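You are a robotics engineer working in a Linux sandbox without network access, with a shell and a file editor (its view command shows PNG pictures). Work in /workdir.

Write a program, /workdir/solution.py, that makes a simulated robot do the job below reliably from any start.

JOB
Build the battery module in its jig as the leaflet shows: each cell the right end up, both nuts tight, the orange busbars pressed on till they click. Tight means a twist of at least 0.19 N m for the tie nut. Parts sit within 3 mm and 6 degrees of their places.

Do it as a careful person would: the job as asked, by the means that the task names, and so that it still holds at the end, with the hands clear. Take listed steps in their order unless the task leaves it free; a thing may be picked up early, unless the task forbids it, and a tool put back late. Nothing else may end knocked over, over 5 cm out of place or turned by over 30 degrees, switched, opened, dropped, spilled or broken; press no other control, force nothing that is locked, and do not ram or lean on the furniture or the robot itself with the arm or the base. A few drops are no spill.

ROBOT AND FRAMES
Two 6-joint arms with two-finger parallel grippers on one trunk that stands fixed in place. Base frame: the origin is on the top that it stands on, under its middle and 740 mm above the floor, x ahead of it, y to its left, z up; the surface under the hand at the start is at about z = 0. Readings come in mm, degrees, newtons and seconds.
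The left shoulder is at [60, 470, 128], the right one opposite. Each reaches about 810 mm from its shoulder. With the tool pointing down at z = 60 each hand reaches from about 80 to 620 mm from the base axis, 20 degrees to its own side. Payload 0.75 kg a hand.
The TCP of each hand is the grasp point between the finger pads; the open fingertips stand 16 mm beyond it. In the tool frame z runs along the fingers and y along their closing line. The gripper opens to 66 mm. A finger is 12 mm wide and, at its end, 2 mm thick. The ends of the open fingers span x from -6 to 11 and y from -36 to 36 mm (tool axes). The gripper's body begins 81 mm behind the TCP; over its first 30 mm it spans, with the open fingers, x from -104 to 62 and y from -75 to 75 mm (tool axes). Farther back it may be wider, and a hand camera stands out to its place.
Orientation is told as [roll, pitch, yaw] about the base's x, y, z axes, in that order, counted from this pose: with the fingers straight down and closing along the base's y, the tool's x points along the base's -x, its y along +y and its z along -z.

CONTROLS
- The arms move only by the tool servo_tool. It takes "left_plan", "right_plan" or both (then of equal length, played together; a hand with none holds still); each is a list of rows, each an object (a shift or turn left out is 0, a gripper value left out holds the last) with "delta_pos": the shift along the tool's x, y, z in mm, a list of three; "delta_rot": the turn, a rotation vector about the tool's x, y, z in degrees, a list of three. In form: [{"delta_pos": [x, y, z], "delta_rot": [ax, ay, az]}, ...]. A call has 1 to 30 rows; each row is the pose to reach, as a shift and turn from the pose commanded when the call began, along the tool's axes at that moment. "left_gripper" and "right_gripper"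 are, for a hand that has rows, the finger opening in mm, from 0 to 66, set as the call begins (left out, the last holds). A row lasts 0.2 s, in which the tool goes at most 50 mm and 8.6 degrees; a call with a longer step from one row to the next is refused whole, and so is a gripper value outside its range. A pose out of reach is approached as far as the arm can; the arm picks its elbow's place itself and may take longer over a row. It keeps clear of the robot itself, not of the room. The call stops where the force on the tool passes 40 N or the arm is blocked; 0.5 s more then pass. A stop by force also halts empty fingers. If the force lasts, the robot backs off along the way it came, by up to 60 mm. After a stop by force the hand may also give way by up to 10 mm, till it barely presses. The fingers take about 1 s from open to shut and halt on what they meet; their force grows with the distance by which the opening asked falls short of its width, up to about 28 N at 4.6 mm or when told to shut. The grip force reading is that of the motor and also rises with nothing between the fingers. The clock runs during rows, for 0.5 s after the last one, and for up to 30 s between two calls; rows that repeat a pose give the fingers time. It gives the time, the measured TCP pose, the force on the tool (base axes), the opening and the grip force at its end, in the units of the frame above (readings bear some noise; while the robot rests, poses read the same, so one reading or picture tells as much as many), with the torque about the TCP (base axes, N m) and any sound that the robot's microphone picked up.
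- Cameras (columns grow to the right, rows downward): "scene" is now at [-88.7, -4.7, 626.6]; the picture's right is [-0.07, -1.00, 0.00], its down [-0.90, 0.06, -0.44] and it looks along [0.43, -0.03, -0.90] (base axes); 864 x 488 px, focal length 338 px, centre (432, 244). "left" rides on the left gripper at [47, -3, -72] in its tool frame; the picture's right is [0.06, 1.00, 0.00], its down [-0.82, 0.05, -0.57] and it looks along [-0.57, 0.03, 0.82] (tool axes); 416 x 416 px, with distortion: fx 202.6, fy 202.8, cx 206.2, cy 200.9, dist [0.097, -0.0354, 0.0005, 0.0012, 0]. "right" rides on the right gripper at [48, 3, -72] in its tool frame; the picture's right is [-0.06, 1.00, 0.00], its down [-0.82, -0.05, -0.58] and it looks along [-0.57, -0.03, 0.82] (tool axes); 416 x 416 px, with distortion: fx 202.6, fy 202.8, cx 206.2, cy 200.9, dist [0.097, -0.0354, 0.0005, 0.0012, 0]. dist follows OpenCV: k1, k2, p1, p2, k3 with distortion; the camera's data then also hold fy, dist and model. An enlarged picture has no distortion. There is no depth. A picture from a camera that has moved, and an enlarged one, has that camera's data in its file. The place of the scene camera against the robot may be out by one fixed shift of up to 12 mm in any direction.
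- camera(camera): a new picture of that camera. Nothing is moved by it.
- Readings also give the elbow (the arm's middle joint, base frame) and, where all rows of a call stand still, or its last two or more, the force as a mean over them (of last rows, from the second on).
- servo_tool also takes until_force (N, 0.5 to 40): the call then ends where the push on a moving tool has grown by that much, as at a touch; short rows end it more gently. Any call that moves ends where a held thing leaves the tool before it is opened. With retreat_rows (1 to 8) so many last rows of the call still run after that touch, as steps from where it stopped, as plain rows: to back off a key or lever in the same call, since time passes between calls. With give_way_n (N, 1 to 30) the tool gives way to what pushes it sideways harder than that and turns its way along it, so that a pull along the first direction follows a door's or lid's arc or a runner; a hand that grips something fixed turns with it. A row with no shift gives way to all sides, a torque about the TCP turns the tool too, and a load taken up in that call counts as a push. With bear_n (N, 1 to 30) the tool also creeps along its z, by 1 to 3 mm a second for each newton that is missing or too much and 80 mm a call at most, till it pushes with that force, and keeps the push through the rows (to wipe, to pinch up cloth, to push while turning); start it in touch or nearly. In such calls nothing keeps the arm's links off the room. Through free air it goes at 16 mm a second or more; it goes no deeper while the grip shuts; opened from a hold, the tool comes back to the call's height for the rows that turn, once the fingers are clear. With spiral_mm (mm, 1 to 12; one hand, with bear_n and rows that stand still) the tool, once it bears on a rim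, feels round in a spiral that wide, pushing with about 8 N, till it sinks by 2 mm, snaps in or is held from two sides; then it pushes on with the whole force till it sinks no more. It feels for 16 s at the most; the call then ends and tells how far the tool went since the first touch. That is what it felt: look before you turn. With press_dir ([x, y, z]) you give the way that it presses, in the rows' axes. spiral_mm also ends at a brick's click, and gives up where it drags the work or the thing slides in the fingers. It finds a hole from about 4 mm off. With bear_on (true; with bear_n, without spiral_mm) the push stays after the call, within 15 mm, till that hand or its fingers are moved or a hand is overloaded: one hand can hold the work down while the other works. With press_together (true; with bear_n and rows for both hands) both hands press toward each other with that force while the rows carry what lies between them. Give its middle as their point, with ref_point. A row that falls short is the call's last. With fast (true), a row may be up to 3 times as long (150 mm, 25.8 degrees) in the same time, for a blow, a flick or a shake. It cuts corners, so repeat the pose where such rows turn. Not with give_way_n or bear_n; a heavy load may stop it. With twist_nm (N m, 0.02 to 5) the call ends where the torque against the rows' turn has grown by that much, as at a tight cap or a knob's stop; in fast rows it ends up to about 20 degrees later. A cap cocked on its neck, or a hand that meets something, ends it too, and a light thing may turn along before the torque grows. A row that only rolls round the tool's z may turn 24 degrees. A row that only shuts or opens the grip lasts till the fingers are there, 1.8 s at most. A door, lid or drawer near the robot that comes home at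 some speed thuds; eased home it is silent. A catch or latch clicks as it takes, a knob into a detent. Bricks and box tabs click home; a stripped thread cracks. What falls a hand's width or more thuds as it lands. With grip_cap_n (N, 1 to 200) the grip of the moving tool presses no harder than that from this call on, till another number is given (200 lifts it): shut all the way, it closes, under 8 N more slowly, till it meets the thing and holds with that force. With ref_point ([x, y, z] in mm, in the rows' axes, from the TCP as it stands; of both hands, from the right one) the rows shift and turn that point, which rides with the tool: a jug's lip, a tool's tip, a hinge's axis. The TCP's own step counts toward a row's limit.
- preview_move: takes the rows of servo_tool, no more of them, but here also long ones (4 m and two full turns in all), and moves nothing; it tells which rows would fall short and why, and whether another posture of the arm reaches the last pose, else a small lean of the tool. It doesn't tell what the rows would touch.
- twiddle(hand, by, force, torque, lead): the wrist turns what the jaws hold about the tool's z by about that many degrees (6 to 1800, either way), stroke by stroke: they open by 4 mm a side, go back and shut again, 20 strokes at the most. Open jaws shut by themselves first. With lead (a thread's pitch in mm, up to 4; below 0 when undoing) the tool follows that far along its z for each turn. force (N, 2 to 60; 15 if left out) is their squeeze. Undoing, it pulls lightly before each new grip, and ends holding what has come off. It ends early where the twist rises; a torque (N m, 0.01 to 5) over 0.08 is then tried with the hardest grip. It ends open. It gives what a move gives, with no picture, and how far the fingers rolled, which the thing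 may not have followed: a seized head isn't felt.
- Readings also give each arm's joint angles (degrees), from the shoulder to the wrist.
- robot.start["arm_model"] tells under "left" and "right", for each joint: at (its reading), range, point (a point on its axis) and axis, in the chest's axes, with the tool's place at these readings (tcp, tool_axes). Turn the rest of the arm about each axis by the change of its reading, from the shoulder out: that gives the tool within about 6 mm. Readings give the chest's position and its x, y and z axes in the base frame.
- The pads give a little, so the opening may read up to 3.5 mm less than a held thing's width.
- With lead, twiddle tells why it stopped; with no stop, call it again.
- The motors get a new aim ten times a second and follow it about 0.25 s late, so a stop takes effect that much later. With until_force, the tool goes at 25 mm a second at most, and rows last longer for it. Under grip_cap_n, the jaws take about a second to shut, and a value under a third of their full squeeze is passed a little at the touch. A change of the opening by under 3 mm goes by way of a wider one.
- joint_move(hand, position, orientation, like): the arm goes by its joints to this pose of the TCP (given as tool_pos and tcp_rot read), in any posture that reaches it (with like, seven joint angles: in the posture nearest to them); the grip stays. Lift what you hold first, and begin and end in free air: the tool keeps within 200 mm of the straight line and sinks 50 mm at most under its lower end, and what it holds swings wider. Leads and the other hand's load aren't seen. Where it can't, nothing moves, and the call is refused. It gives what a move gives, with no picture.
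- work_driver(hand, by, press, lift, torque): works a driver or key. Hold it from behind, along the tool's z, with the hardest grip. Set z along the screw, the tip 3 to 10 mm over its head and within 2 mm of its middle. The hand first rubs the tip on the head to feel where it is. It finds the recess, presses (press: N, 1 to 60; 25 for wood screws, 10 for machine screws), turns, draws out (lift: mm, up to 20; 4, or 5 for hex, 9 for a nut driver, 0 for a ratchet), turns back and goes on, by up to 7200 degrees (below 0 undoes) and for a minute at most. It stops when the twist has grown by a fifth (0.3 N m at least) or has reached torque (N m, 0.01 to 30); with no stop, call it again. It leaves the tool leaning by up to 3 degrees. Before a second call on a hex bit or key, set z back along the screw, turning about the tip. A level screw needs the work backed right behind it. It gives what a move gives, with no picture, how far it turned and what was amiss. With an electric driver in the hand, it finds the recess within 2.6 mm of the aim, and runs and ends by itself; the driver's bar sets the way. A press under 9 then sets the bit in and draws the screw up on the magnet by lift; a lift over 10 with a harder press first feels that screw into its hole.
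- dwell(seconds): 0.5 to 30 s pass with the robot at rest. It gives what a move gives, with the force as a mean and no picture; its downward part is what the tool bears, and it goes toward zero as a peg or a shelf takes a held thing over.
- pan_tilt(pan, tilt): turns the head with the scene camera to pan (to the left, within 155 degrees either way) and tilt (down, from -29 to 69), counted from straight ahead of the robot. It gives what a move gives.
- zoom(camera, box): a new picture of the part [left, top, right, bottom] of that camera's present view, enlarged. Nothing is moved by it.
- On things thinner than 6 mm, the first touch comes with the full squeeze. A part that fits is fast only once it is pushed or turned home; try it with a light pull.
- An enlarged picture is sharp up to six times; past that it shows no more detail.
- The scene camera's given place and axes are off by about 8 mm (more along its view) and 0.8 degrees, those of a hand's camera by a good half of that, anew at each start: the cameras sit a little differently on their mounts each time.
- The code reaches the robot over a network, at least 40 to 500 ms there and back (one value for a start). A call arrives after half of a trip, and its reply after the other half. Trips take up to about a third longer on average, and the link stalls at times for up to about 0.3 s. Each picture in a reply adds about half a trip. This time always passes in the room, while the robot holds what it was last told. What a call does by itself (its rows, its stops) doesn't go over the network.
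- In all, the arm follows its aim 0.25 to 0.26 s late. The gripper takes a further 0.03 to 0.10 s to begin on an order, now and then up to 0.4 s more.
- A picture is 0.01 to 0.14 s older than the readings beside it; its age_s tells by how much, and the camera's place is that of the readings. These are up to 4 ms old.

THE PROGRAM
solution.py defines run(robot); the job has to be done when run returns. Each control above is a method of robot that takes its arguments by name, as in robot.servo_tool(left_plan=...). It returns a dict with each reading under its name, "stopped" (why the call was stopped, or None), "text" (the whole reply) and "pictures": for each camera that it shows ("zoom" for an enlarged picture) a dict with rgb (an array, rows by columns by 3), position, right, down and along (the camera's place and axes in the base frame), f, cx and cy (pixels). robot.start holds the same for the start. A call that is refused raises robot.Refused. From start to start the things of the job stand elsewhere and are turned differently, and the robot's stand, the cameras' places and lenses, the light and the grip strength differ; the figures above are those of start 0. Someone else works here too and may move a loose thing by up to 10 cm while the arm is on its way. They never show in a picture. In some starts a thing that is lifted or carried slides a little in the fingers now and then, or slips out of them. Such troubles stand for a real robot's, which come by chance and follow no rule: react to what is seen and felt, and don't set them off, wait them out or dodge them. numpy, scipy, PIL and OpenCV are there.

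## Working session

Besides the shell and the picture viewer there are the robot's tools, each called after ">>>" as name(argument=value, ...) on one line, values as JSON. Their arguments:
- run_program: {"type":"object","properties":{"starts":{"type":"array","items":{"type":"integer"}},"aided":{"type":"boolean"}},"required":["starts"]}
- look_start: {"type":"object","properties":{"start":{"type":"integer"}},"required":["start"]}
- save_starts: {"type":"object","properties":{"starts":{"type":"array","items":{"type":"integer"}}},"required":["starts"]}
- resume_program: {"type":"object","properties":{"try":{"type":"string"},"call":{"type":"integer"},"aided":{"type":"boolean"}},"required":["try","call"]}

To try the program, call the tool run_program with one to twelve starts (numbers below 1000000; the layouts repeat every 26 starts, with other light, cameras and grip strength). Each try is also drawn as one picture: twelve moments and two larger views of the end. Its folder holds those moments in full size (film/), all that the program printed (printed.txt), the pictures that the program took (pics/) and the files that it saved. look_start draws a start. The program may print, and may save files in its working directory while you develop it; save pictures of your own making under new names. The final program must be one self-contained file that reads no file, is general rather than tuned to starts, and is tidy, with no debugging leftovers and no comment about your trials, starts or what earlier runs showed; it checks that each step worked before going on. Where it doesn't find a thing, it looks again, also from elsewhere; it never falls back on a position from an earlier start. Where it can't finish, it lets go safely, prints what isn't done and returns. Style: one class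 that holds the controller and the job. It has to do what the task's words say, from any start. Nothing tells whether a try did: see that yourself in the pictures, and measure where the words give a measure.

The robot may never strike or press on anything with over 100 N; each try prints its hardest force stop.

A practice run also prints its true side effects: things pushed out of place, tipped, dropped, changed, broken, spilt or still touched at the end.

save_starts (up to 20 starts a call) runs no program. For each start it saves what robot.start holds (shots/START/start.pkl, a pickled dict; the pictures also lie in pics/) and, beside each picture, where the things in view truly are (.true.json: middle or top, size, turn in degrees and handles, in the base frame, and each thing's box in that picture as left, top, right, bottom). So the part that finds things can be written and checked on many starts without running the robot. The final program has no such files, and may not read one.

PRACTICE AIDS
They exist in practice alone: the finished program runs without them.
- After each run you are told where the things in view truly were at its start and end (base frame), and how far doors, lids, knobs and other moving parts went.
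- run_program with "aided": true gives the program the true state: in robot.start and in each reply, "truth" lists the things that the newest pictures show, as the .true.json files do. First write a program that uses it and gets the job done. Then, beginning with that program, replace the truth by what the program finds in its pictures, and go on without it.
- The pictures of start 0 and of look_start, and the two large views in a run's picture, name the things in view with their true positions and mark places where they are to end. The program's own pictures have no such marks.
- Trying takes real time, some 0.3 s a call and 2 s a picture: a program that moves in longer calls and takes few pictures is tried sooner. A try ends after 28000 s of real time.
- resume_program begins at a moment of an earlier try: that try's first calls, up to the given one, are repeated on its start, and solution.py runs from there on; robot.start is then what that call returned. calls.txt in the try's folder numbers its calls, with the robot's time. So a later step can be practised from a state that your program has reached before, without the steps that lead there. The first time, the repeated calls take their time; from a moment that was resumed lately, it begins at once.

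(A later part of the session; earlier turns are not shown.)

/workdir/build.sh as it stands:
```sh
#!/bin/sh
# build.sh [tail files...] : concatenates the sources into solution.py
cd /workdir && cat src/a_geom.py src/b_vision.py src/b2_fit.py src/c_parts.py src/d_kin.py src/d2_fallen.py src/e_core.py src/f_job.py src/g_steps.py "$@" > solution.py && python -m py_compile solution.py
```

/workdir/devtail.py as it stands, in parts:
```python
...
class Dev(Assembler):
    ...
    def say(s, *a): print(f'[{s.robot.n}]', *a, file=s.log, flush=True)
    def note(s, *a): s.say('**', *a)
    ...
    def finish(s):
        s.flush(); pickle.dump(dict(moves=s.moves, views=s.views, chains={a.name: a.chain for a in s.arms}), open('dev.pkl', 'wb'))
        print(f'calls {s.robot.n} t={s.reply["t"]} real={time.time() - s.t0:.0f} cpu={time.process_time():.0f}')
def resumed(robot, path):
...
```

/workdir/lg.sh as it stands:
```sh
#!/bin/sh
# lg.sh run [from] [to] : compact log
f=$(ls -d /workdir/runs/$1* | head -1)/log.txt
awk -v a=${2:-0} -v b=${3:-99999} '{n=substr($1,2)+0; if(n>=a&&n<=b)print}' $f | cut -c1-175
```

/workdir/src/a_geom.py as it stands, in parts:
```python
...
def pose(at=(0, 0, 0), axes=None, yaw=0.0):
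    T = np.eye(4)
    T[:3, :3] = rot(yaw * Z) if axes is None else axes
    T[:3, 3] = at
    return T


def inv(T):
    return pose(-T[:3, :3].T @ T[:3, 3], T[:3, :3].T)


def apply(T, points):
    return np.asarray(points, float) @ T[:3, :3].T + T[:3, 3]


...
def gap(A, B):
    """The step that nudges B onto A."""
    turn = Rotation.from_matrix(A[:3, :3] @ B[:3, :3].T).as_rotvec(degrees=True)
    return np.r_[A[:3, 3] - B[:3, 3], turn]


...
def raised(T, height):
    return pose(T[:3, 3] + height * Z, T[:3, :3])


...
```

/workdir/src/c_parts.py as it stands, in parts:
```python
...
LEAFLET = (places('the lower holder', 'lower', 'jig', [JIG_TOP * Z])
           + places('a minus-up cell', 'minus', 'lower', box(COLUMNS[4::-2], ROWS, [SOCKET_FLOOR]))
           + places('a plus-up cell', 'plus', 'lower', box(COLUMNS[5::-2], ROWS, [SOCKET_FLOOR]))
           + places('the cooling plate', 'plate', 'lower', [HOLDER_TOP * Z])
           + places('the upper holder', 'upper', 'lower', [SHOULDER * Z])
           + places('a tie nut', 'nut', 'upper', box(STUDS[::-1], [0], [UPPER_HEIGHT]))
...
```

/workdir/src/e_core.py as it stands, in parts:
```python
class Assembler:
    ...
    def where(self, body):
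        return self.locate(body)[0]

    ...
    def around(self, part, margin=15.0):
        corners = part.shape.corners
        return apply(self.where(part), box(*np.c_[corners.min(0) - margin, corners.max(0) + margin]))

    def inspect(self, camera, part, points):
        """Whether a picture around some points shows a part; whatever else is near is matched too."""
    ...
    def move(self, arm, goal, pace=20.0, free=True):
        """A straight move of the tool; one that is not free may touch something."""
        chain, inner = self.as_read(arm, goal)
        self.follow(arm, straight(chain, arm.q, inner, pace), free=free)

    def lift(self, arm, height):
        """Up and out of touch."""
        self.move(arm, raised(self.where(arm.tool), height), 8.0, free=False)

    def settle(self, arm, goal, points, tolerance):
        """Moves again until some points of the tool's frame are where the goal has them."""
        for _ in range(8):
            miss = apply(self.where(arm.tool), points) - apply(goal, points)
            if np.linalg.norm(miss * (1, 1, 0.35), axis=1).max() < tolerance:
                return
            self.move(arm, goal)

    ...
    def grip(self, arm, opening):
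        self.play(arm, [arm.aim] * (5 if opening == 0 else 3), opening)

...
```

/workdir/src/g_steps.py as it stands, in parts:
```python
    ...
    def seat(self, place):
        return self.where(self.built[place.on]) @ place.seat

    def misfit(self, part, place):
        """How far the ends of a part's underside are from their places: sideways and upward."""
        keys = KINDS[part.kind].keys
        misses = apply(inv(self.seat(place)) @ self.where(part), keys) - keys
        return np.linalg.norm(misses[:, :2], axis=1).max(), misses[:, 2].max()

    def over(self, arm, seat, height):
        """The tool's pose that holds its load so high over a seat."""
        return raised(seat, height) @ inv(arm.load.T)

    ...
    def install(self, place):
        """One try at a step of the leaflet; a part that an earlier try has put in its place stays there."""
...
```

```bash
cd /workdir && ./lg.sh 038_start6 755 762 | grep -v " sees [mpuljn]" ; echo; ./lg.sh 041_start53 718 730| grep -v " sees [mpuljn]"; echo; ./lg.sh 047_start131 794 804| grep -v " sees [mpuljn]"; echo;  ./lg.sh 051_start183 985 998| grep -v " sees [mpuljn]"; echo; ./lg.sh 051_start184 871 881| grep -v " sees [mpuljn]"
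```

```text
[755]    r sees busbar30 ok n=63 share=1.00 surp=1.4 step=[ 0.09  0.25 -0.15  0.34 -0.39 -0.02]
[755]    r sees busbar31 ok n=73 share=0.98 surp=1.7 step=[ 0.38  0.59 -0.18 -0.04  0.03 -0.03]
[755] ** in hand [   5.64    0.     27.94  -12.09   -0.48 -179.04] 35.1
[756] r move (contact) to [267.4 -37.2 111.9] err=[-0.13  0.54  1.87  0.2  -0.07 -0.23] F=[1.0, 2.3, 9.4] g=35.1 
[756] ** pressed -3 [-0.62 -0.08 -1.17  0.07  0.18 -0.24]
[757] r move (contact) to [267.6 -37.2 111.9] err=[ 0.12  0.58  8.84  0.49 -0.06 -0.27] F=[-3.1, -5.3, 14.9] g=35.1 
[758] r move (contact) to [267.6 -37.1 113.6] err=[-0.    0.1   1.7  -0.1   0.1   0.01] F=[-0.2, 0.7, 0.8] g=35.1 
[760] r move (contact) to [268.8 -34.6 160.1] err=[ 0.61  1.41  1.6   0.22 -0.16  0.38] F=[0.2, 0.0, -5.5] g=41.6 
[761]    r sees busbar30 ok n=84 share=1.00 surp=1.1 step=[ 0.01 -0.59  0.51  0.41  0.85 -0.24]
[761]    r sees busbar31 ok n=110 share=1.00 surp=2.0 step=[-0.02 -0.51 -0.77 -0.14 -0.02 -0.12]
[761] ** verified busbar [-1.1  -0.01  0.53 -0.96  1.04 -0.5 ] 1.1 0.8
[761] CHECKPOINT 19 t=1203.0 real=1246
[761] ** choice busbar right 1.5 0.7 180 [ -1.08   0.    28.25  12.56  -0.   179.56]
[762] r move to [ 391.9 -116.5   99.1] err=[ 0.26  2.08  1.21 -0.02 -0.16  0.23] F=[1.4, 1.1, 3.6] g=46.9 

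[718]    l sees busbar29 ok n=88 share=1.00 surp=0.8 step=[ 0.01 -0.22 -0.28 -0.22 -0.04  0.04]
[718] ** in hand [ 4.07 -0.09 28.41  0.35  8.57 -0.02] 35.0
[719] l move to [272.5 111.1 121.7] err=[ 0.05  0.26 -0.18 -0.05 -0.02  0.1 ] F=[0.6, -1.4, 0.7] g=35.0 
[720] l move (contact) to [272.7 109.7 111.8] err=[ 0.22 -1.16  1.92 -0.34 -0.12  0.27] F=[1.1, -1.2, 6.3] g=35.0 
[720] ** pressed -3 [ 1.35  0.3  -1.09  0.12 -0.32  0.25]
[721] l move (contact) to [272.3 110.  111. ] err=[-0.14 -0.85  6.02 -0.42  0.08  0.15] F=[0.0, -1.5, 17.2] g=35.0 
[721] ** pressed -8 [ 1.1  -0.19 -1.97 -0.08 -0.42  0.13]
[722] l move (contact) to [272.3 110.  110.8] err=[-0.19 -0.81 12.92 -1.13 -0.5   0.16] F=[-1.9, 4.9, 26.2] g=35.0 
[723] l move (contact) to [272.3 110.4 110.9] err=[-0.    0.4   0.1   0.11  0.19 -0.03] F=[0.3, -0.8, 1.8] g=34.8 
[725] l move (contact) to [276.7 110.6 155.9] err=[ 1.24  0.09 -0.61 -0.03  0.15 -0.11] F=[-0.4, -0.4, -4.6] g=41.6 
[726]    l sees busbar29 ok n=107 share=1.00 surp=2.5 step=[ 0.78  0.64  0.4   2.44  0.38 -0.28]
[726]    l sees busbar31 ok n=126 share=0.99 surp=1.3 step=[ 0.28  0.24 -0.16  0.03  0.03  0.06]
[726] ** verified busbar [ 0.51  0.41 -1.51 -0.11  1.37 -0.21] 0.7 -1.2
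[726] CHECKPOINT 18 t=1155.2 real=1133
[726] ** choice busbar left 1.5 0.6 180 [ 1.08 -0.   28.25 -0.   -8.   -0.  ]
[727] l move to [408.1  60.5  97.6] err=[-0.32 -0.28  0.69 -0.17  0.15  0.16] F=[1.0, -1.9, 3.8] g=46.8 
[728]    l sees busbar31 ok n=138 share=1.00 surp=1.3 step=[-0.76  0.18 -0.17  0.25  0.07  0.05]
[728]    l sees busbar30 ok n=138 share=0.98 surp=2.6 step=[-0.14 -0.41  0.39  0.4  -0.12 -0.01]
[729] l move to [407.9  62.5  52.7] err=[ 0.25  1.35  0.75  0.22  0.08 -0.18] F=[1.5, -2.5, 2.9] g=46.8 
[730]    l sees busbar31 ok n=138 share=0.99 surp=0.8 step=[-0.14  0.33 -0.04  0.11 -0.08 -0.03]
[730]    l sees busbar30 ok n=118 share=0.94 surp=1.2 step=[-0.19 -0.17  0.29 -0.01 -0.15  0.03]

[794]    l sees busbar31 ok n=89 share=0.96 surp=1.1 step=[ 0.02 -0.22 -0.21 -0.48  0.14  0.06]
[794] ** in hand [ 4.34 -0.11 29.38  0.75  8.04  0.04] 34.8
[795] l move to [275.2 109.3 123.5] err=[ 1.5  -1.2   0.65 -0.09  0.03 -0.07] F=[-4.6, 7.6, -3.2] g=34.8 
[796] l move to [274.3 110.7 122.7] err=[ 0.61  0.2  -0.24  0.11  0.03 -0.08] F=[5.8, -7.4, 0.1] g=34.8 
[797] l move (contact) to [273.8 109.7 112.2] err=[ 0.08 -0.8   1.25 -0.28 -0.07  0.08] F=[3.4, -2.6, 4.5] g=34.8 
[797] ** pressed -3 [ 0.94  0.16 -1.72  0.06 -0.27  0.07]
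[798] l move (contact) to [274.  109.6 111.8] err=[ 0.35 -0.84  7.87 -0.67 -0.15  0.11] F=[1.8, -1.3, 18.5] g=34.8 
[799] l move (contact) to [273.6 109.3 113.3] err=[-0.4 -0.3  1.5  0.   0.  -0. ] F=[2.9, -4.1, 2.0] g=34.8 
[801] l move (contact) to [272.3 108.6 159.1] err=[-0.92 -0.13  0.54 -0.13 -0.05 -0.47] F=[-0.8, -0.1, -4.7] g=41.8 
[802]    l sees busbar31 ok n=109 share=1.00 surp=2.8 step=[0.51 1.17 0.51 2.67 0.38 0.05]
[802] ** verified True busbar [ 0.67  0.14 -0.19 -0.1   1.89  0.05] 0.7 0.2
[802] CHECKPOINT 18 t=1330.9 real=1980
[802] ** choice busbar left 1.6 0.6 180 [ 1.08 -0.   28.25 -0.   -8.   -0.  ]
[803] l move to [408.9  60.   98.2] err=[-1.63 -1.07  0.49 -0.06 -0.02  0.11] F=[0.9, -1.8, 4.8] g=46.7 
[804]    l sees busbar29 ok n=138 share=0.98 surp=1.9 step=[-0.89  0.92 -0.24  0.33 -0.03  0.11]
[804]    l sees busbar30 ok n=138 share=0.94 surp=2.3 step=[-0.57 -0.15  0.12  0.31 -0.02 -0.06]

[985] r move to [274.7   7.9 125.4] err=[ 0.97  1.24  3.32  0.38 -0.41  0.08] F=[-4.0, -11.3, -2.8] g=34.9 
[986] r move to [274.2   6.6 121.3] err=[ 0.46 -0.05 -0.78 -0.04  0.07 -0.05] F=[-1.0, -0.3, 1.8] g=34.9 
[987] r move (contact) to [274.    7.5 112.1] err=[ 0.33  0.84  2.02  0.15  0.08 -0.03] F=[2.3, 2.9, 6.0] g=34.9 
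[987] ** pressed -3 [-0.95  0.26 -0.98 -0.08  0.14 -0.03]
[988] r move (contact) to [273.4   7.3 111.2] err=[-0.31  0.66  6.12  0.45 -0.11 -0.05] F=[2.5, 4.6, 15.8] g=34.9 
[988] ** pressed -8 [-0.9  -0.25 -1.87  0.11  0.45 -0.06]
[989] r move (contact) to [273.4   7.2 111.1] err=[-0.33  0.55 13.02  1.16 -0.48 -0.1 ] F=[-3.7, -6.4, 16.2] g=34.9 
[990] r move (contact) to [273.4   7.2 111.1] err=[0.  0.  0.  0.1 0.  0. ] F=[2.3, 5.1, 4.7] g=34.9 
[992] r move (contact) to [276.4   7.4 158.1] err=[ 0.29  0.22  1.59  0.1  -0.1   0.11] F=[0.5, 0.1, -4.7] g=41.8 
[993]    r sees busbar31 ok n=82 share=0.98 surp=1.5 step=[-0.05  0.24  0.28 -1.6   0.4  -0.21]
[993]    r sees busbar29 ok n=90 share=0.98 surp=1.0 step=[-0.15  0.12 -0.41 -0.15 -0.02  0.02]
[993]    r sees busbar30 ok n=75 share=0.98 surp=2.2 step=[ 0.    0.73  0.09 -0.58 -0.05 -0.03]
[993] ** verified True busbar [-1.24 -0.17 -1.54  0.07 -0.18 -0.25] 1.3 -1.5
[993] CHECKPOINT 20 t=1457.7 real=1493
[995] r move (contact) to [277.4   7.  190.4] err=[ 0.74 -0.02  1.2   0.31 -0.18  0.11] F=[-5.3, -11.7, -4.4] g=51.5 
[996] r move to [ 334.  -438.   228.9] err=[ 3.22  1.54 -0.83  0.15 -0.29  0.36] F=[7.7, 1.5, 2.7] g=51.5 

[871]    r sees busbar31 ok n=58 share=0.98 surp=0.6 step=[-0.06  0.16 -0.05 -0.04 -0.02 -0.06]
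[871]    r sees busbar29 ok n=69 share=1.00 surp=2.3 step=[ 0.33  0.35 -0.02 -0.43 -0.01  0.  ]
[871] ** in hand [  4.05   0.14  28.1   14.15   1.12 179.34] 34.9
[872] r move to [226.2 -41.2 122.2] err=[ 0.13  1.05  0.06  0.22 -0.17 -0.07] F=[-2.7, -5.3, -3.6] g=34.9 
[873] r move to [226.6 -42.1 122.4] err=[ 0.53  0.16  0.26  0.01 -0.08 -0.15] F=[0.2, 4.9, -2.1] g=34.9 
[874] r move (contact) to [225.9 -41.4 111.8] err=[-0.09  0.88  1.74  0.52  0.06 -0.15] F=[0.5, 0.7, 9.3] g=34.9 
[874] ** pressed -3 [-1.14 -0.17 -1.31 -0.07  0.5  -0.14]
[875] r move (contact) to [226.  -41.4 111.8] err=[-0.08  0.92  8.7   0.71 -0.02 -0.12] F=[0.5, 0.2, 17.8] g=34.9 
[876] r move (contact) to [226.3 -41.4 113.2] err=[ 0.3  0.   1.4 -0.   0.   0. ] F=[0.8, 2.6, 0.2] g=34.9 
[878] r move (contact) to [228.3 -41.1 161.3] err=[ 1.07 -0.07  3.23  0.38 -0.34 -0.18] F=[-0.6, 0.0, -5.3] g=42.0 
[879]    r sees busbar31 ok n=83 share=1.00 surp=0.8 step=[-0.49 -0.43 -0.08  0.19 -0.49 -0.34]
[879]    r sees busbar29 ok n=99 share=1.00 surp=2.0 step=[-0.49 -0.45 -0.96 -0.19 -0.03  0.02]
[879] ** verified True busbar [-1.35 -0.2   0.59  0.36  0.96 -0.55] 1.4 0.8
[879] CHECKPOINT 19 t=1652.0 real=1601
[879] ** choice busbar right 1.7 0.6 180 [ -1.08   0.    28.25  12.56  -0.   179.56]
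[880] r move to [ 399.  -117.7   99.7] err=[ 0.4  -0.17  2.74  0.29 -0.21  0.26] F=[1.6, 2.2, 2.9] g=47.0 
[881]    r sees busbar30 ok n=138 share=0.97 surp=2.9 step=[-0.78  0.87 -0.04 -0.65 -0.19 -0.11]
```

```bash
cd /workdir && cat x2.py; cat x8.py | head -40; cat > x10.py <<'EOF'


def run(robot):
    import glob
    s = resumed(robot, PATH)
    part = s.built['busbar']
    place = [p for p in LEAFLET if p.kind == 'busbar'][2 - len(s.todo)]
    arm = s.arms[1]
    s.say('test', s.where(part)[:3, 3], s.misfit(part, place))
    T = s.where(arm.tool)
    s.grip(arm, 0)
    tip = apply(T, 16 * Z)
    top = apply(s.where(part), 24 * Z)
    goal = pose(top - tip) @ T
    s.settle(arm, raised(goal, 10), [16 * Z], 1.0)
    for h in (-2, -6, -12, -18):
        s.move(arm, raised(goal, h), 4.0, free=False)
        s.say('text', s.reply['text'].partition('heard')[2][:40])
    s.lift(arm, 45)
    s.grip(arm, 50)
    s.inspect(arm.camera, part, s.around(part, 40))
    s.say('after', s.misfit(part, place))
    s.finish()
PATH = '/workdir/runs/051_start184/cp_19.pkl'
EOF
./build.sh devtail.py x10.py
```

```text
def run(robot):
    s = Dev(robot)
    try:
        s.build()
    finally:
        s.finish()
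class Dropper(Dev):
    def feed_in(s, arm, place):
        k = len(LEAFLET) - len(s.todo)
        if k in s.drops:
            s.drops.remove(k)
            goal = s.over(arm, s.seat(place), KINDS[place.kind].approach); T = s.where(arm.tool)
            low = apply(T, apply(arm.load.T, arm.load.shape.corners))[:, 2].min()
            way = (goal[:3, 3] - T[:3, 3]) * (1, 1, 0); extra = s.rng.uniform(3, 60)
            s.follow(arm, straight(*s.as_read(arm, raised(T, CLEAR_HEIGHT - low))[:1], arm.q, s.as_read(arm, pose(way / norm(way) * extra) @ raised(T, CLEAR_HEIGHT - low))[1], 25.0), free=False)
            s.grip(arm, 30); s.grip(arm, 0); s.say('** DROP', k, round(extra))
            raise RuntimeError('dropped on purpose')
        super().feed_in(arm, place)
    def note(s, *a):
        super().note(*a)
        if a[0] == 'stray' and s.robot.truth:
            t = min((t for t in s.robot.truth if 'module cell' in t['name']), key=lambda t: norm(a[3] - t['centre']))
            s.say('** truth', t['centre'], t['yaw'], t['tilt'])
def run(robot):
    s = Dropper(robot); s.rng = np.random.default_rng(int(robot.start['left_tool_pos'][0] * 10)); s.drops = [int(s.rng.integers(1, 7)), int(s.rng.integers(7, 13))]
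    try:
        s.build()
    finally:
        s.finish()
```

>>> resume_program(try="051_start184", call=879)

```text
start 184: the program ran to its end; ended at 1662 s after 10 calls; force stops 0; side effects: none; picture: runs/052_start184/film.png
truly, at the start (base frame, mm): lower cell holder middle [61.0, -183.0, 47.0], turned 109.0 degrees; cooling plate middle [346.0, 263.0, 21.0], turned 74.0 degrees; upper cell holder middle [319.0, -435.0, 7.0], turned 4.0 degrees; module cell middle [103.0, 253.0, 39.0], turned -80.0 degrees; module cell middle [50.0, 288.0, 39.0], turned -33.0 degrees; module cell middle [65.0, 201.0, 39.0], turned 14.0 degrees; module cell middle [140.0, 304.0, 39.0], turned 61.0 degrees; module cell middle [163.0, 174.0, 39.0], turned 108.0 degrees; module cell middle [73.0, 158.0, 39.0], turned 155.0 degrees; module cell middle [118.0, 166.0, 39.0], turned -158.0 degrees; module cell middle [57.0, 245.0, 39.0], turned -111.0 degrees; module cell middle [110.0, 210.0, 39.0], turned -64.0 degrees; module cell middle [148.0, 261.0, 39.0], turned -17.0 degrees; module cell middle [95.0, 296.0, 39.0], turned 30.0 degrees; module cell middle [156.0, 218.0, 39.0], turned 77.0 degrees; insulated busbar middle [400.0, 44.0, 17.0], turned -92.0 degrees
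truly, at the end (base frame, mm): lower cell holder middle [222.0, -40.0, 57.0], turned -90.0 degrees; cooling plate middle [222.0, -40.0, 53.0], turned 90.0 degrees; upper cell holder middle [222.0, -39.0, 82.0], turned 90.0 degrees; module cell middle [204.0, 26.0, 49.0], turned 52.0 degrees; module cell middle [204.0, -53.0, 49.0], turned -136.0 degrees; module cell middle [204.0, 0.0, 49.0], turned -69.0 degrees; module cell middle [204.0, -79.0, 49.0], turned 18.0 degrees; module cell middle [93.0, 6.0, 11.0], turned 176.0 degrees; module cell middle [204.0, -105.0, 49.0], turned -88.0 degrees; module cell middle [204.0, -26.0, 49.0], turned 84.0 degrees; module cell middle [325.0, 146.0, 11.0], turned -105.0 degrees; module cell middle [240.0, -104.0, 49.0], turned 167.0 degrees; insulated busbar middle [222.0, 13.0, 97.0], turned -90.0 degrees; insulated busbar middle [222.0, -39.0, 97.0], turned -91.0 degrees; insulated busbar middle [394.0, -116.0, 17.0], turned -92.0 degrees; tie nut middle [222.0, -146.0, 97.0], turned -31.0 degrees
calls 889 t=1661.4 real=18 cpu=1
```

```bash
cd /workdir && cat runs/052_start184/log.txt | cut -c1-170; cat runs/052_start184/replies.txt
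```

```text
[879] test [225.98 -40.62  85.34] (np.float64(1.3902551921525432), np.float64(0.8068745783776216))
[881] r move to [224.3 -42.7 137. ] err=[-1.35  0.99  1.99  0.33 -0.25  0.26] F=[0.9, 2.4, 3.8] g=0.1 
[882] r move to [225.1 -43.6 136.5] err=[-0.63  0.1   1.46  0.07 -0.08  0.19] F=[-0.5, -1.5, 0.6] g=0.1 
[883] r move (contact) to [225.7 -43.6 127. ] err=[-0.04  0.12  3.94  0.38 -0.05 -0.02] F=[0.4, 2.4, 14.6] g=0.1 
[883] text 
[884] r move (contact) to [225.7 -43.6 127. ] err=[-0.11  0.13  7.89  0.68 -0.24 -0.13] F=[-0.9, -1.8, 17.9] g=0.1 
[884] text 
[885] r move (contact) to [225.7 -43.7 126.9] err=[-0.07  0.04 13.79  1.39 -0.4  -0.12] F=[-0.8, -3.5, 23.1] g=0.1 
[885] text 
[886] r move (contact) to [225.7 -43.5 127. ] err=[-0.03  0.26 19.77  1.9  -0.76  0.04] F=[-2.3, -9.6, 27.5] g=0.1 
[886] text 
[887] r move (contact) to [225.2 -43.3 175.4] err=[-0.39  0.12  3.63  0.46  0.06 -0.02] F=[-1.5, -0.8, -5.6] g=0.1 
[889]    r sees busbar31 ok n=83 share=1.00 surp=1.7 step=[-0.54  0.14 -1.03  0.22 -0.2  -0.2 ]
[889]    r sees jig12 ok n=50 share=0.96 surp=1.7 step=[ 0.35  0.82  0.09  0.28 -0.06  0.06]
[889]    r sees upper15 NO n=138 share=0.47 surp=3.0 step=[ 0.29  0.24  1.32 -0.16 -0.09 -0.03]
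[889]    r sees busbar29 ok n=109 share=1.00 surp=2.1 step=[-0.63  0.22 -0.31 -0.06 -0.   -0.05]
[889]    r sees nut33 ok n=62 share=1.00 surp=0.5 step=[ 0.12 -0.09 -0.05  0.   -0.   -0.02]
[889] after (np.float64(1.2817394815808987), np.float64(0.3564227177929561))
```

View /workdir/runs/052_start184/film.png

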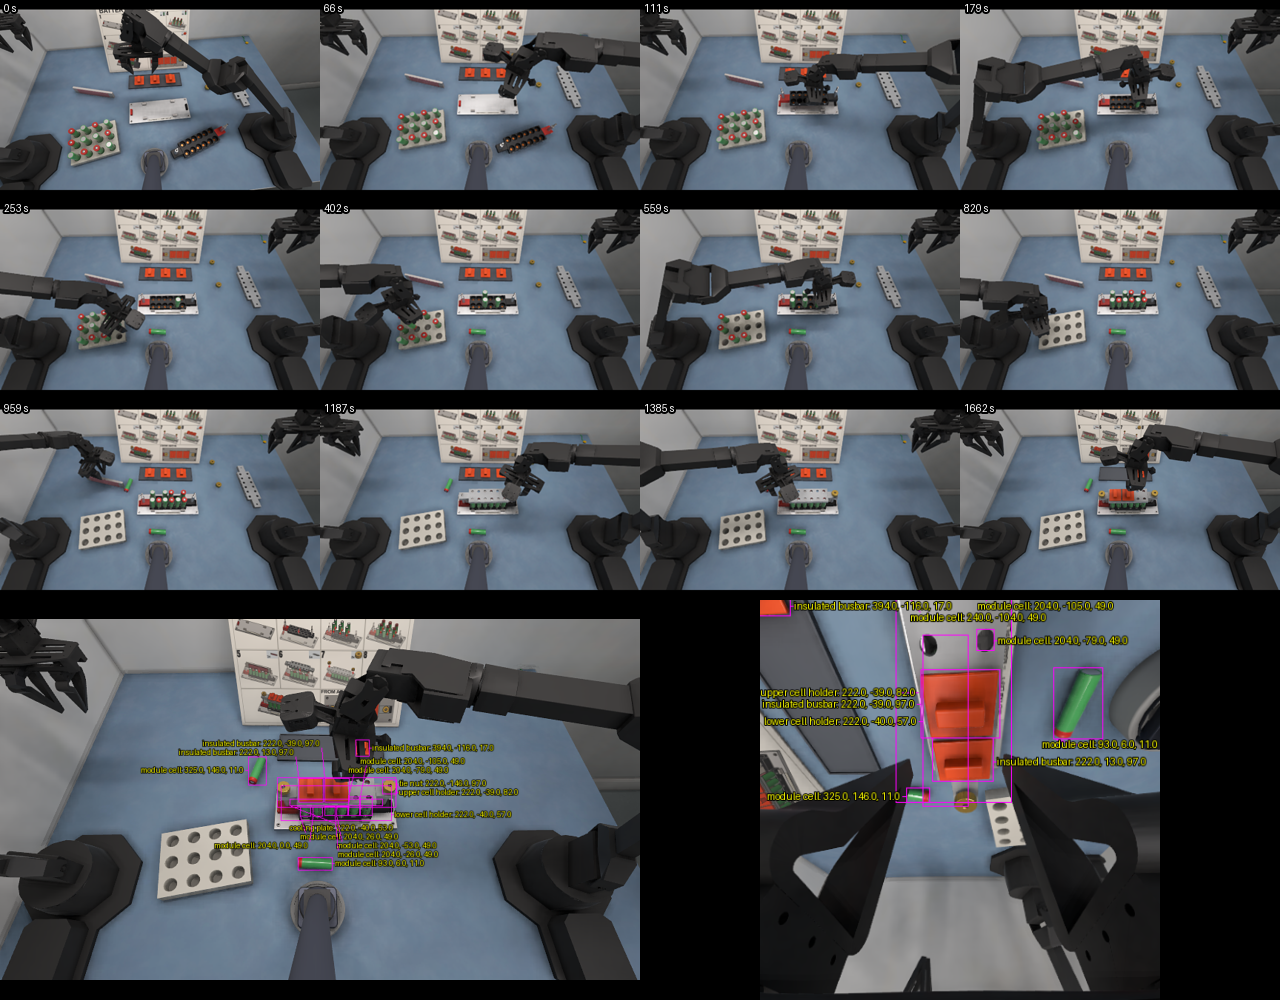

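```bash
cd /workdir && cat > x10.py <<'EOF'


class Popper(Dev):
    def take_in(s, reply):
        super().take_in(reply)
        if 'heard' in reply['text'] and hasattr(s, 'log'): s.say('HEARD', reply['text'].partition('heard')[2][:40].split('\n')[0])
    def press_on(s, arm, place):
        def go(h):
            s.move(arm, s.over(arm, s.seat(place), h), 4.0, free=False)
            s.note('at', h, gap(inv(s.seat(place)) @ s.where(arm.load), np.eye(4)))
        for h in (-3, -8, -14, -6, -3, -2, -1, 0, 1, 2, -3, -8, -14, -2, 0, 2, 4, 6, -3, -8, -14):
            go(h)
        return True
def run(robot):
    s = resumed(robot, PATH); s.__class__ = Popper
    s.install(s.todo[0])
    s.finish()
PATH = '/workdir/runs/051_start184/cp_19.pkl'
EOF
./build.sh devtail.py x10.py
```

```text
(no output)
```

>>> resume_program(try="051_start184", call=879)

```text
start 184: the program ran to its end; ended at 1712 s after 43 calls; force stops 0; side effects: none; picture: runs/053_start184/film.png
truly, at the start (base frame, mm): lower cell holder middle [61.0, -183.0, 47.0], turned 109.0 degrees; cooling plate middle [346.0, 263.0, 21.0], turned 74.0 degrees; upper cell holder middle [319.0, -435.0, 7.0], turned 4.0 degrees; module cell middle [103.0, 253.0, 39.0], turned -80.0 degrees; module cell middle [50.0, 288.0, 39.0], turned -33.0 degrees; module cell middle [65.0, 201.0, 39.0], turned 14.0 degrees; module cell middle [140.0, 304.0, 39.0], turned 61.0 degrees; module cell middle [163.0, 174.0, 39.0], turned 108.0 degrees; module cell middle [73.0, 158.0, 39.0], turned 155.0 degrees; module cell middle [118.0, 166.0, 39.0], turned -158.0 degrees; module cell middle [57.0, 245.0, 39.0], turned -111.0 degrees; module cell middle [110.0, 210.0, 39.0], turned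 -64.0 degrees; module cell middle [148.0, 261.0, 39.0], turned -17.0 degrees; module cell middle [95.0, 296.0, 39.0], turned 30.0 degrees; module cell middle [156.0, 218.0, 39.0], turned 77.0 degrees; insulated busbar middle [400.0, 44.0, 17.0], turned -92.0 degrees
truly, at the end (base frame, mm): lower cell holder middle [222.0, -40.0, 57.0], turned -90.0 degrees; cooling plate middle [222.0, -41.0, 53.0], turned 90.0 degrees; upper cell holder middle [222.0, -40.0, 82.0], turned 90.0 degrees; module cell middle [204.0, 25.0, 49.0], turned 52.0 degrees; module cell middle [204.0, -54.0, 49.0], turned -136.0 degrees; module cell middle [204.0, -1.0, 49.0], turned -69.0 degrees; module cell middle [204.0, -80.0, 49.0], turned 18.0 degrees; module cell middle [93.0, 6.0, 11.0], turned 176.0 degrees; module cell middle [204.0, -106.0, 49.0], turned -88.0 degrees; module cell middle [204.0, -27.0, 49.0], turned 84.0 degrees; module cell middle [325.0, 146.0, 11.0], turned -105.0 degrees; module cell middle [240.0, -105.0, 49.0], turned 167.0 degrees; insulated busbar middle [222.0, 12.0, 97.0], turned -90.0 degrees; insulated busbar middle [222.0, -40.0, 97.0], turned -91.0 degrees; insulated busbar middle [222.0, -92.0, 97.0], turned -90.0 degrees; tie nut middle [222.0, -146.0, 97.0], turned -31.0 degrees
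calls 922 t=1711.1 real=75 cpu=2
```

```bash
cd /workdir && grep -v " sees " runs/053_start184/log.txt | cut -c1-170 | tail -58
```

```text
[890] r move to [225.3 -90.1 139.7] err=[-0.58  1.51 -2.73  0.03  0.23  0.24] F=[1.6, 3.2, 3.8] g=34.8 
[891] ** in hand [   5.75   -0.01   27.73  -13.03   -0.73 -179.5 ] 34.8
[892] r move (contact) to [225.7 -91.4 123. ] err=[-0.35  0.64  0.81  0.12 -0.02  0.06] F=[-0.2, 1.2, 4.1] g=34.8 
[893] ** in hand [   5.56   -0.09   27.91  -12.66   -0.05 -179.46] 34.8
[894] r move to [226.8 -91.1 124.2] err=[ 0.57  1.14  1.84  0.34 -0.19  0.01] F=[-4.5, -7.5, -2.6] g=34.8 
[895] r move to [225.7 -93.2 121.7] err=[-0.54 -0.96 -0.67 -0.07  0.08 -0.05] F=[0.4, 0.0, 1.4] g=34.8 
[896] r move to [225.7 -93.1 122.1] err=[-0.55 -0.84 -0.29 -0.17  0.08 -0.04] F=[-5.2, -6.3, -2.2] g=34.8 
[897] r move to [227.1 -91.5 123.9] err=[ 0.84  0.76  1.51  0.14 -0.21  0.11] F=[-2.8, -5.9, -2.3] g=34.8 
[898] r move to [226.1 -91.8 122.6] err=[-0.17  0.47  0.2   0.13 -0.01 -0.16] F=[2.9, 3.9, 2.2] g=34.8 
[899] HEARD : snap
[899] r move (contact) to [226.1 -91.4 112. ] err=[-0.09  0.81  1.67  0.24  0.12 -0.06] F=[0.2, 2.2, 9.8] g=34.8 
[899] ** at -3 [-0.94 -0.18 -1.39 -0.11  0.24 -0.05]
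[900] r move (contact) to [226.  -91.4 111.9] err=[-0.28  0.85  6.53  0.46 -0.17 -0.06] F=[0.8, -0.5, 18.3] g=34.8 
[900] ** at -8 [-1.09 -0.17 -1.46  0.17  0.46 -0.08]
[901] r move (contact) to [226.  -91.5 111.9] err=[-0.25  0.77 12.42  1.28 -0.42 -0.07] F=[-0.5, -2.3, 24.7] g=34.8 
[901] ** at -14 [-1.4  -0.03 -1.56  0.41  1.28 -0.08]
[902] r move (contact) to [226.1 -91.2 111.9] err=[-0.17  1.05  4.52  0.46 -0.18  0.03] F=[-5.8, -10.1, 2.1] g=34.8 
[902] ** at -6 [-1.3  -0.08 -1.47  0.18  0.46  0.02]
[903] r move (contact) to [226.1 -91.2 111.9] err=[-0.14  1.05  1.52  0.25 -0.09  0.12] F=[-3.4, -6.6, -0.4] g=34.8 
[903] ** at -3 [-1.19 -0.1  -1.48  0.09  0.25  0.12]
[904] r move (contact) to [226.1 -91.2 111.9] err=[-0.14  1.05  0.52  0.15 -0.1   0.11] F=[0.2, 4.8, -1.0] g=34.8 
[904] ** at -2 [-1.14 -0.09 -1.47  0.1   0.15  0.12]
[905] r move (contact) to [226.1 -91.4 112. ] err=[-0.13  0.85 -0.38  0.15 -0.1   0.01] F=[3.0, 8.0, -7.8] g=34.8 
[905] ** at -1 [-0.95 -0.09 -1.37  0.1   0.15  0.02]
[906] HEARD : pop
[906] r move (contact) to [226.1 -91.5 114.7] err=[-0.22  0.74  1.32  0.15 -0.11 -0.  ] F=[-0.5, -0.8, -5.2] g=34.8 
[906] ** at 0 [-0.83 -0.18  1.32  0.11  0.15 -0.  ]
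[907] r move (contact) to [226.1 -91.6 114.8] err=[-0.21  0.65  0.41  0.14 -0.01  0.01] F=[2.1, 4.8, 1.3] g=34.8 
[907] ** at 1 [-0.72 -0.23  1.41  0.01  0.14  0.01]
[908] r move (contact) to [226.  -91.9 115. ] err=[-0.31  0.35 -0.39  0.14 -0.01  0.  ] F=[0.0, -1.0, -5.0] g=34.8 
[908] ** at 2 [-0.42 -0.32  1.6   0.01  0.14  0.01]
[909] HEARD : snap
[909] r move (contact) to [225.9 -91.8 111.8] err=[-0.36  0.36  1.4   0.36 -0.29  0.09] F=[-2.1, -2.0, 6.9] g=34.8 
[909] ** at -3 [-0.59 -0.24 -1.58  0.29  0.36  0.11]
[910] r move (contact) to [226.  -91.8 111.8] err=[-0.32  0.39  6.39  0.66 -0.27  0.13] F=[-1.0, -4.3, 16.8] g=34.8 
[910] ** at -8 [-0.72 -0.17 -1.6   0.27  0.66  0.12]
[911] r move (contact) to [226.  -91.8 111.7] err=[-0.29  0.41 12.27  1.28 -0.42  0.04] F=[-1.2, -4.4, 26.8] g=34.8 
[911] ** at -14 [-1.03 -0.06 -1.71  0.42  1.27  0.02]
[912] r move (contact) to [226.  -91.5 111.9] err=[-0.27  0.68  0.49  0.15 -0.21  0.1 ] F=[-4.0, -7.2, -4.3] g=34.8 
[912] ** at -2 [-0.8  -0.18 -1.5   0.21  0.16  0.11]
[913] HEARD : pop
[913] r move (contact) to [226.6 -91.4 113.5] err=[ 0.35  0.78  0.08  0.25 -0.21  0.09] F=[-0.4, -1.7, -5.6] g=34.8 
[913] ** at 0 [-0.92  0.42  0.09  0.2   0.25  0.1 ]
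[914] r move (contact) to [226.5 -91.  117.1] err=[ 0.26  1.18  1.68  0.35 -0.21 -0.12] F=[0.1, 1.0, -4.8] g=34.8 
[914] ** at 2 [-1.36  0.31  3.68  0.21  0.36 -0.12]
[915] r move (contact) to [226.7 -90.9 118.6] err=[ 0.47  1.38  1.17  0.44 -0.11 -0.12] F=[-2.5, -3.4, -3.8] g=34.8 
[915] ** at 4 [-1.58  0.46  5.16  0.11  0.44 -0.11]
[916] r move (contact) to [226.7 -90.7 119.9] err=[ 0.48  1.48  0.46  0.44 -0.12 -0.14] F=[1.2, 1.2, -3.5] g=34.8 
[916] ** at 6 [-1.68  0.47  6.46  0.11  0.44 -0.12]
[917] HEARD : snap
[917] r move (contact) to [226.2 -91.9 111.8] err=[-0.01  0.31  1.45  0.35 -0.11 -0.07] F=[1.1, 2.4, 9.0] g=34.8 
[917] ** at -3 [-0.51  0.01 -1.58  0.11  0.35 -0.06]
[918] r move (contact) to [226.3 -91.9 111.7] err=[ 0.02  0.34  6.32  0.56 -0.19 -0.05] F=[0.1, 0.0, 17.1] g=34.8 
[918] ** at -8 [-0.62  0.13 -1.67  0.19  0.56 -0.06]
[919] r move (contact) to [226.2 -91.9 111.7] err=[-0.05  0.36 12.21  1.28 -0.44 -0.06] F=[-0.4, -4.0, 26.5] g=34.8 
[919] ** at -14 [-0.99  0.18 -1.77  0.44  1.28 -0.07]
[921] r move (contact) to [228.5 -91.6 158.5] err=[-0.47 -0.02  1.85  0.25  0.03 -0.11] F=[-1.0, 0.2, -5.2] g=42.0 
[922] ** verified True busbar [-0.08  0.05 -1.15 -0.05 -0.68 -0.36] 0.2 -1.0
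```

```bash
cd /workdir && cat src/a_geom.py | head -50; cat ed.py; grep -n "def depth_in" -A12 src/b_vision.py; grep -n "^def model" -A25 src/b_vision.py
```

```text
"""Builds the battery module in its jig, in the leaflet's order.

Every part has a model of its edges.  One Kalman filter holds the poses of the parts and the errors
of the arms and cameras, and each picture corrects it by matching those edges.  The arms are steered
joint by joint, with a lead that takes up their friction.  Lengths are in mm, angles in degrees.
"""
import itertools
from collections import Counter
from types import SimpleNamespace as Record

import cv2
import numpy as np
from scipy.spatial import ConvexHull
from scipy.spatial.transform import Rotation

X, Y, Z = np.eye(3)
DOWN = np.diag([-1.0, 1.0, -1.0])  # the tool's axes at roll = pitch = yaw = 0
RAD = np.pi / 180


# ---------------------------------------------------------------- poses (4 x 4 matrices)

def norm(v):
    return float(np.linalg.norm(v))


def skew(v):
    return np.array([[0, -v[2], v[1]], [v[2], 0, -v[0]], [-v[1], v[0], 0.0]])


def rot(vector):
    angle = norm(vector)
    K = skew(vector) / max(angle, 1e-12)
    return np.eye(3) + np.sin(angle * RAD) * K + (1 - np.cos(angle * RAD)) * K @ K


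def pose(at=(0, 0, 0), axes=None, yaw=0.0):
    T = np.eye(4)
    T[:3, :3] = rot(yaw * Z) if axes is None else axes
    T[:3, 3] = at
    return T


def inv(T):
    return pose(-T[:3, :3].T @ T[:3, 3], T[:3, :3].T)


def apply(T, points):
    return np.asarray(points, float) @ T[:3, :3].T + T[:3, 3]

def sub(f,a,b):
    f='/workdir/'+(f if '.' in f else 'src/'+f+'.py'); s=open(f).read(); assert s.count(a)>=1,(f,a); open(f,'w').write(s.replace(a,b))
def between(f,a,b,new):
    f='/workdir/'+(f if '.' in f else 'src/'+f+'.py'); s=open(f).read(); i=s.index(a); j=s.index(b,i) if b else len(s); open(f,'w').write(s[:i]+new+s[j:])
79:def depth_in(shape, points):
80-    """How deep each point lies in the shape's solids; below zero outside them."""
81-    return np.max([-(points @ planes[:, :3].T + planes[:, 3]).max(1) for planes in shape.planes], axis=0)
82-
83-
84-def facing(shape, eye):
85-    """Point, direction, own side, tint and sureness of the edge samples that the shape shows to the eye."""
86-    rows = shape.rows
87-    sight = eye - rows[:, :3]
88-    sight /= np.linalg.norm(sight, axis=1, keepdims=True)
89-    one, two = (sight * rows[:, 9:12]).sum(1), (sight * rows[:, 12:15]).sum(1)
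90-    is_outline = (one * two < 0) & (np.minimum(abs(one), abs(two)) > 0.03)
91-    found = [rows[np.where(rows[:, 12:15].any(1), is_outline, one > rows[:, 16])]]
62:def model(edges, solids, flanks=(), marks=(), bevel=0.15):
63-    """Edges, convex solids (as corners), flanks of upright cylinders as (x, radius, heights, tint),
64-    and marks that tell its ends apart, as (points, whether they are red)."""
65-    return Record(rows=np.vstack(edges), flanks=flanks, marks=marks, bevel=bevel, corners=np.vstack(solids),
66-                  planes=[np.unique(ConvexHull(s).equations.round(5), axis=0) for s in solids])
67-
68-
69-def hidden(shape, eye, points, grow):
70-    """Which points lie behind the shape's solids (grown by so many mm), seen from the eye."""
71-    result = np.zeros(len(points), bool)
72-    for planes in shape.planes:
73-        rate = (points - eye) @ planes[:, :3].T
74-        t = (grow - planes[:, :3] @ eye - planes[:, 3]) / np.where(abs(rate) < 1e-9, 1e-9, rate)
75-        result |= np.where(rate < 0, t, 0.0).max(1) < np.where(rate >= 0, t, 1.0).min(1)
76-    return result
77-
78-
79-def depth_in(shape, points):
80-    """How deep each point lies in the shape's solids; below zero outside them."""
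81-    return np.max([-(points @ planes[:, :3].T + planes[:, 3]).max(1) for planes in shape.planes], axis=0)
82-
83-
84-def facing(shape, eye):
85-    """Point, direction, own side, tint and sureness of the edge samples that the shape shows to the eye."""
86-    rows = shape.rows
87-    sight = eye - rows[:, :3]
```

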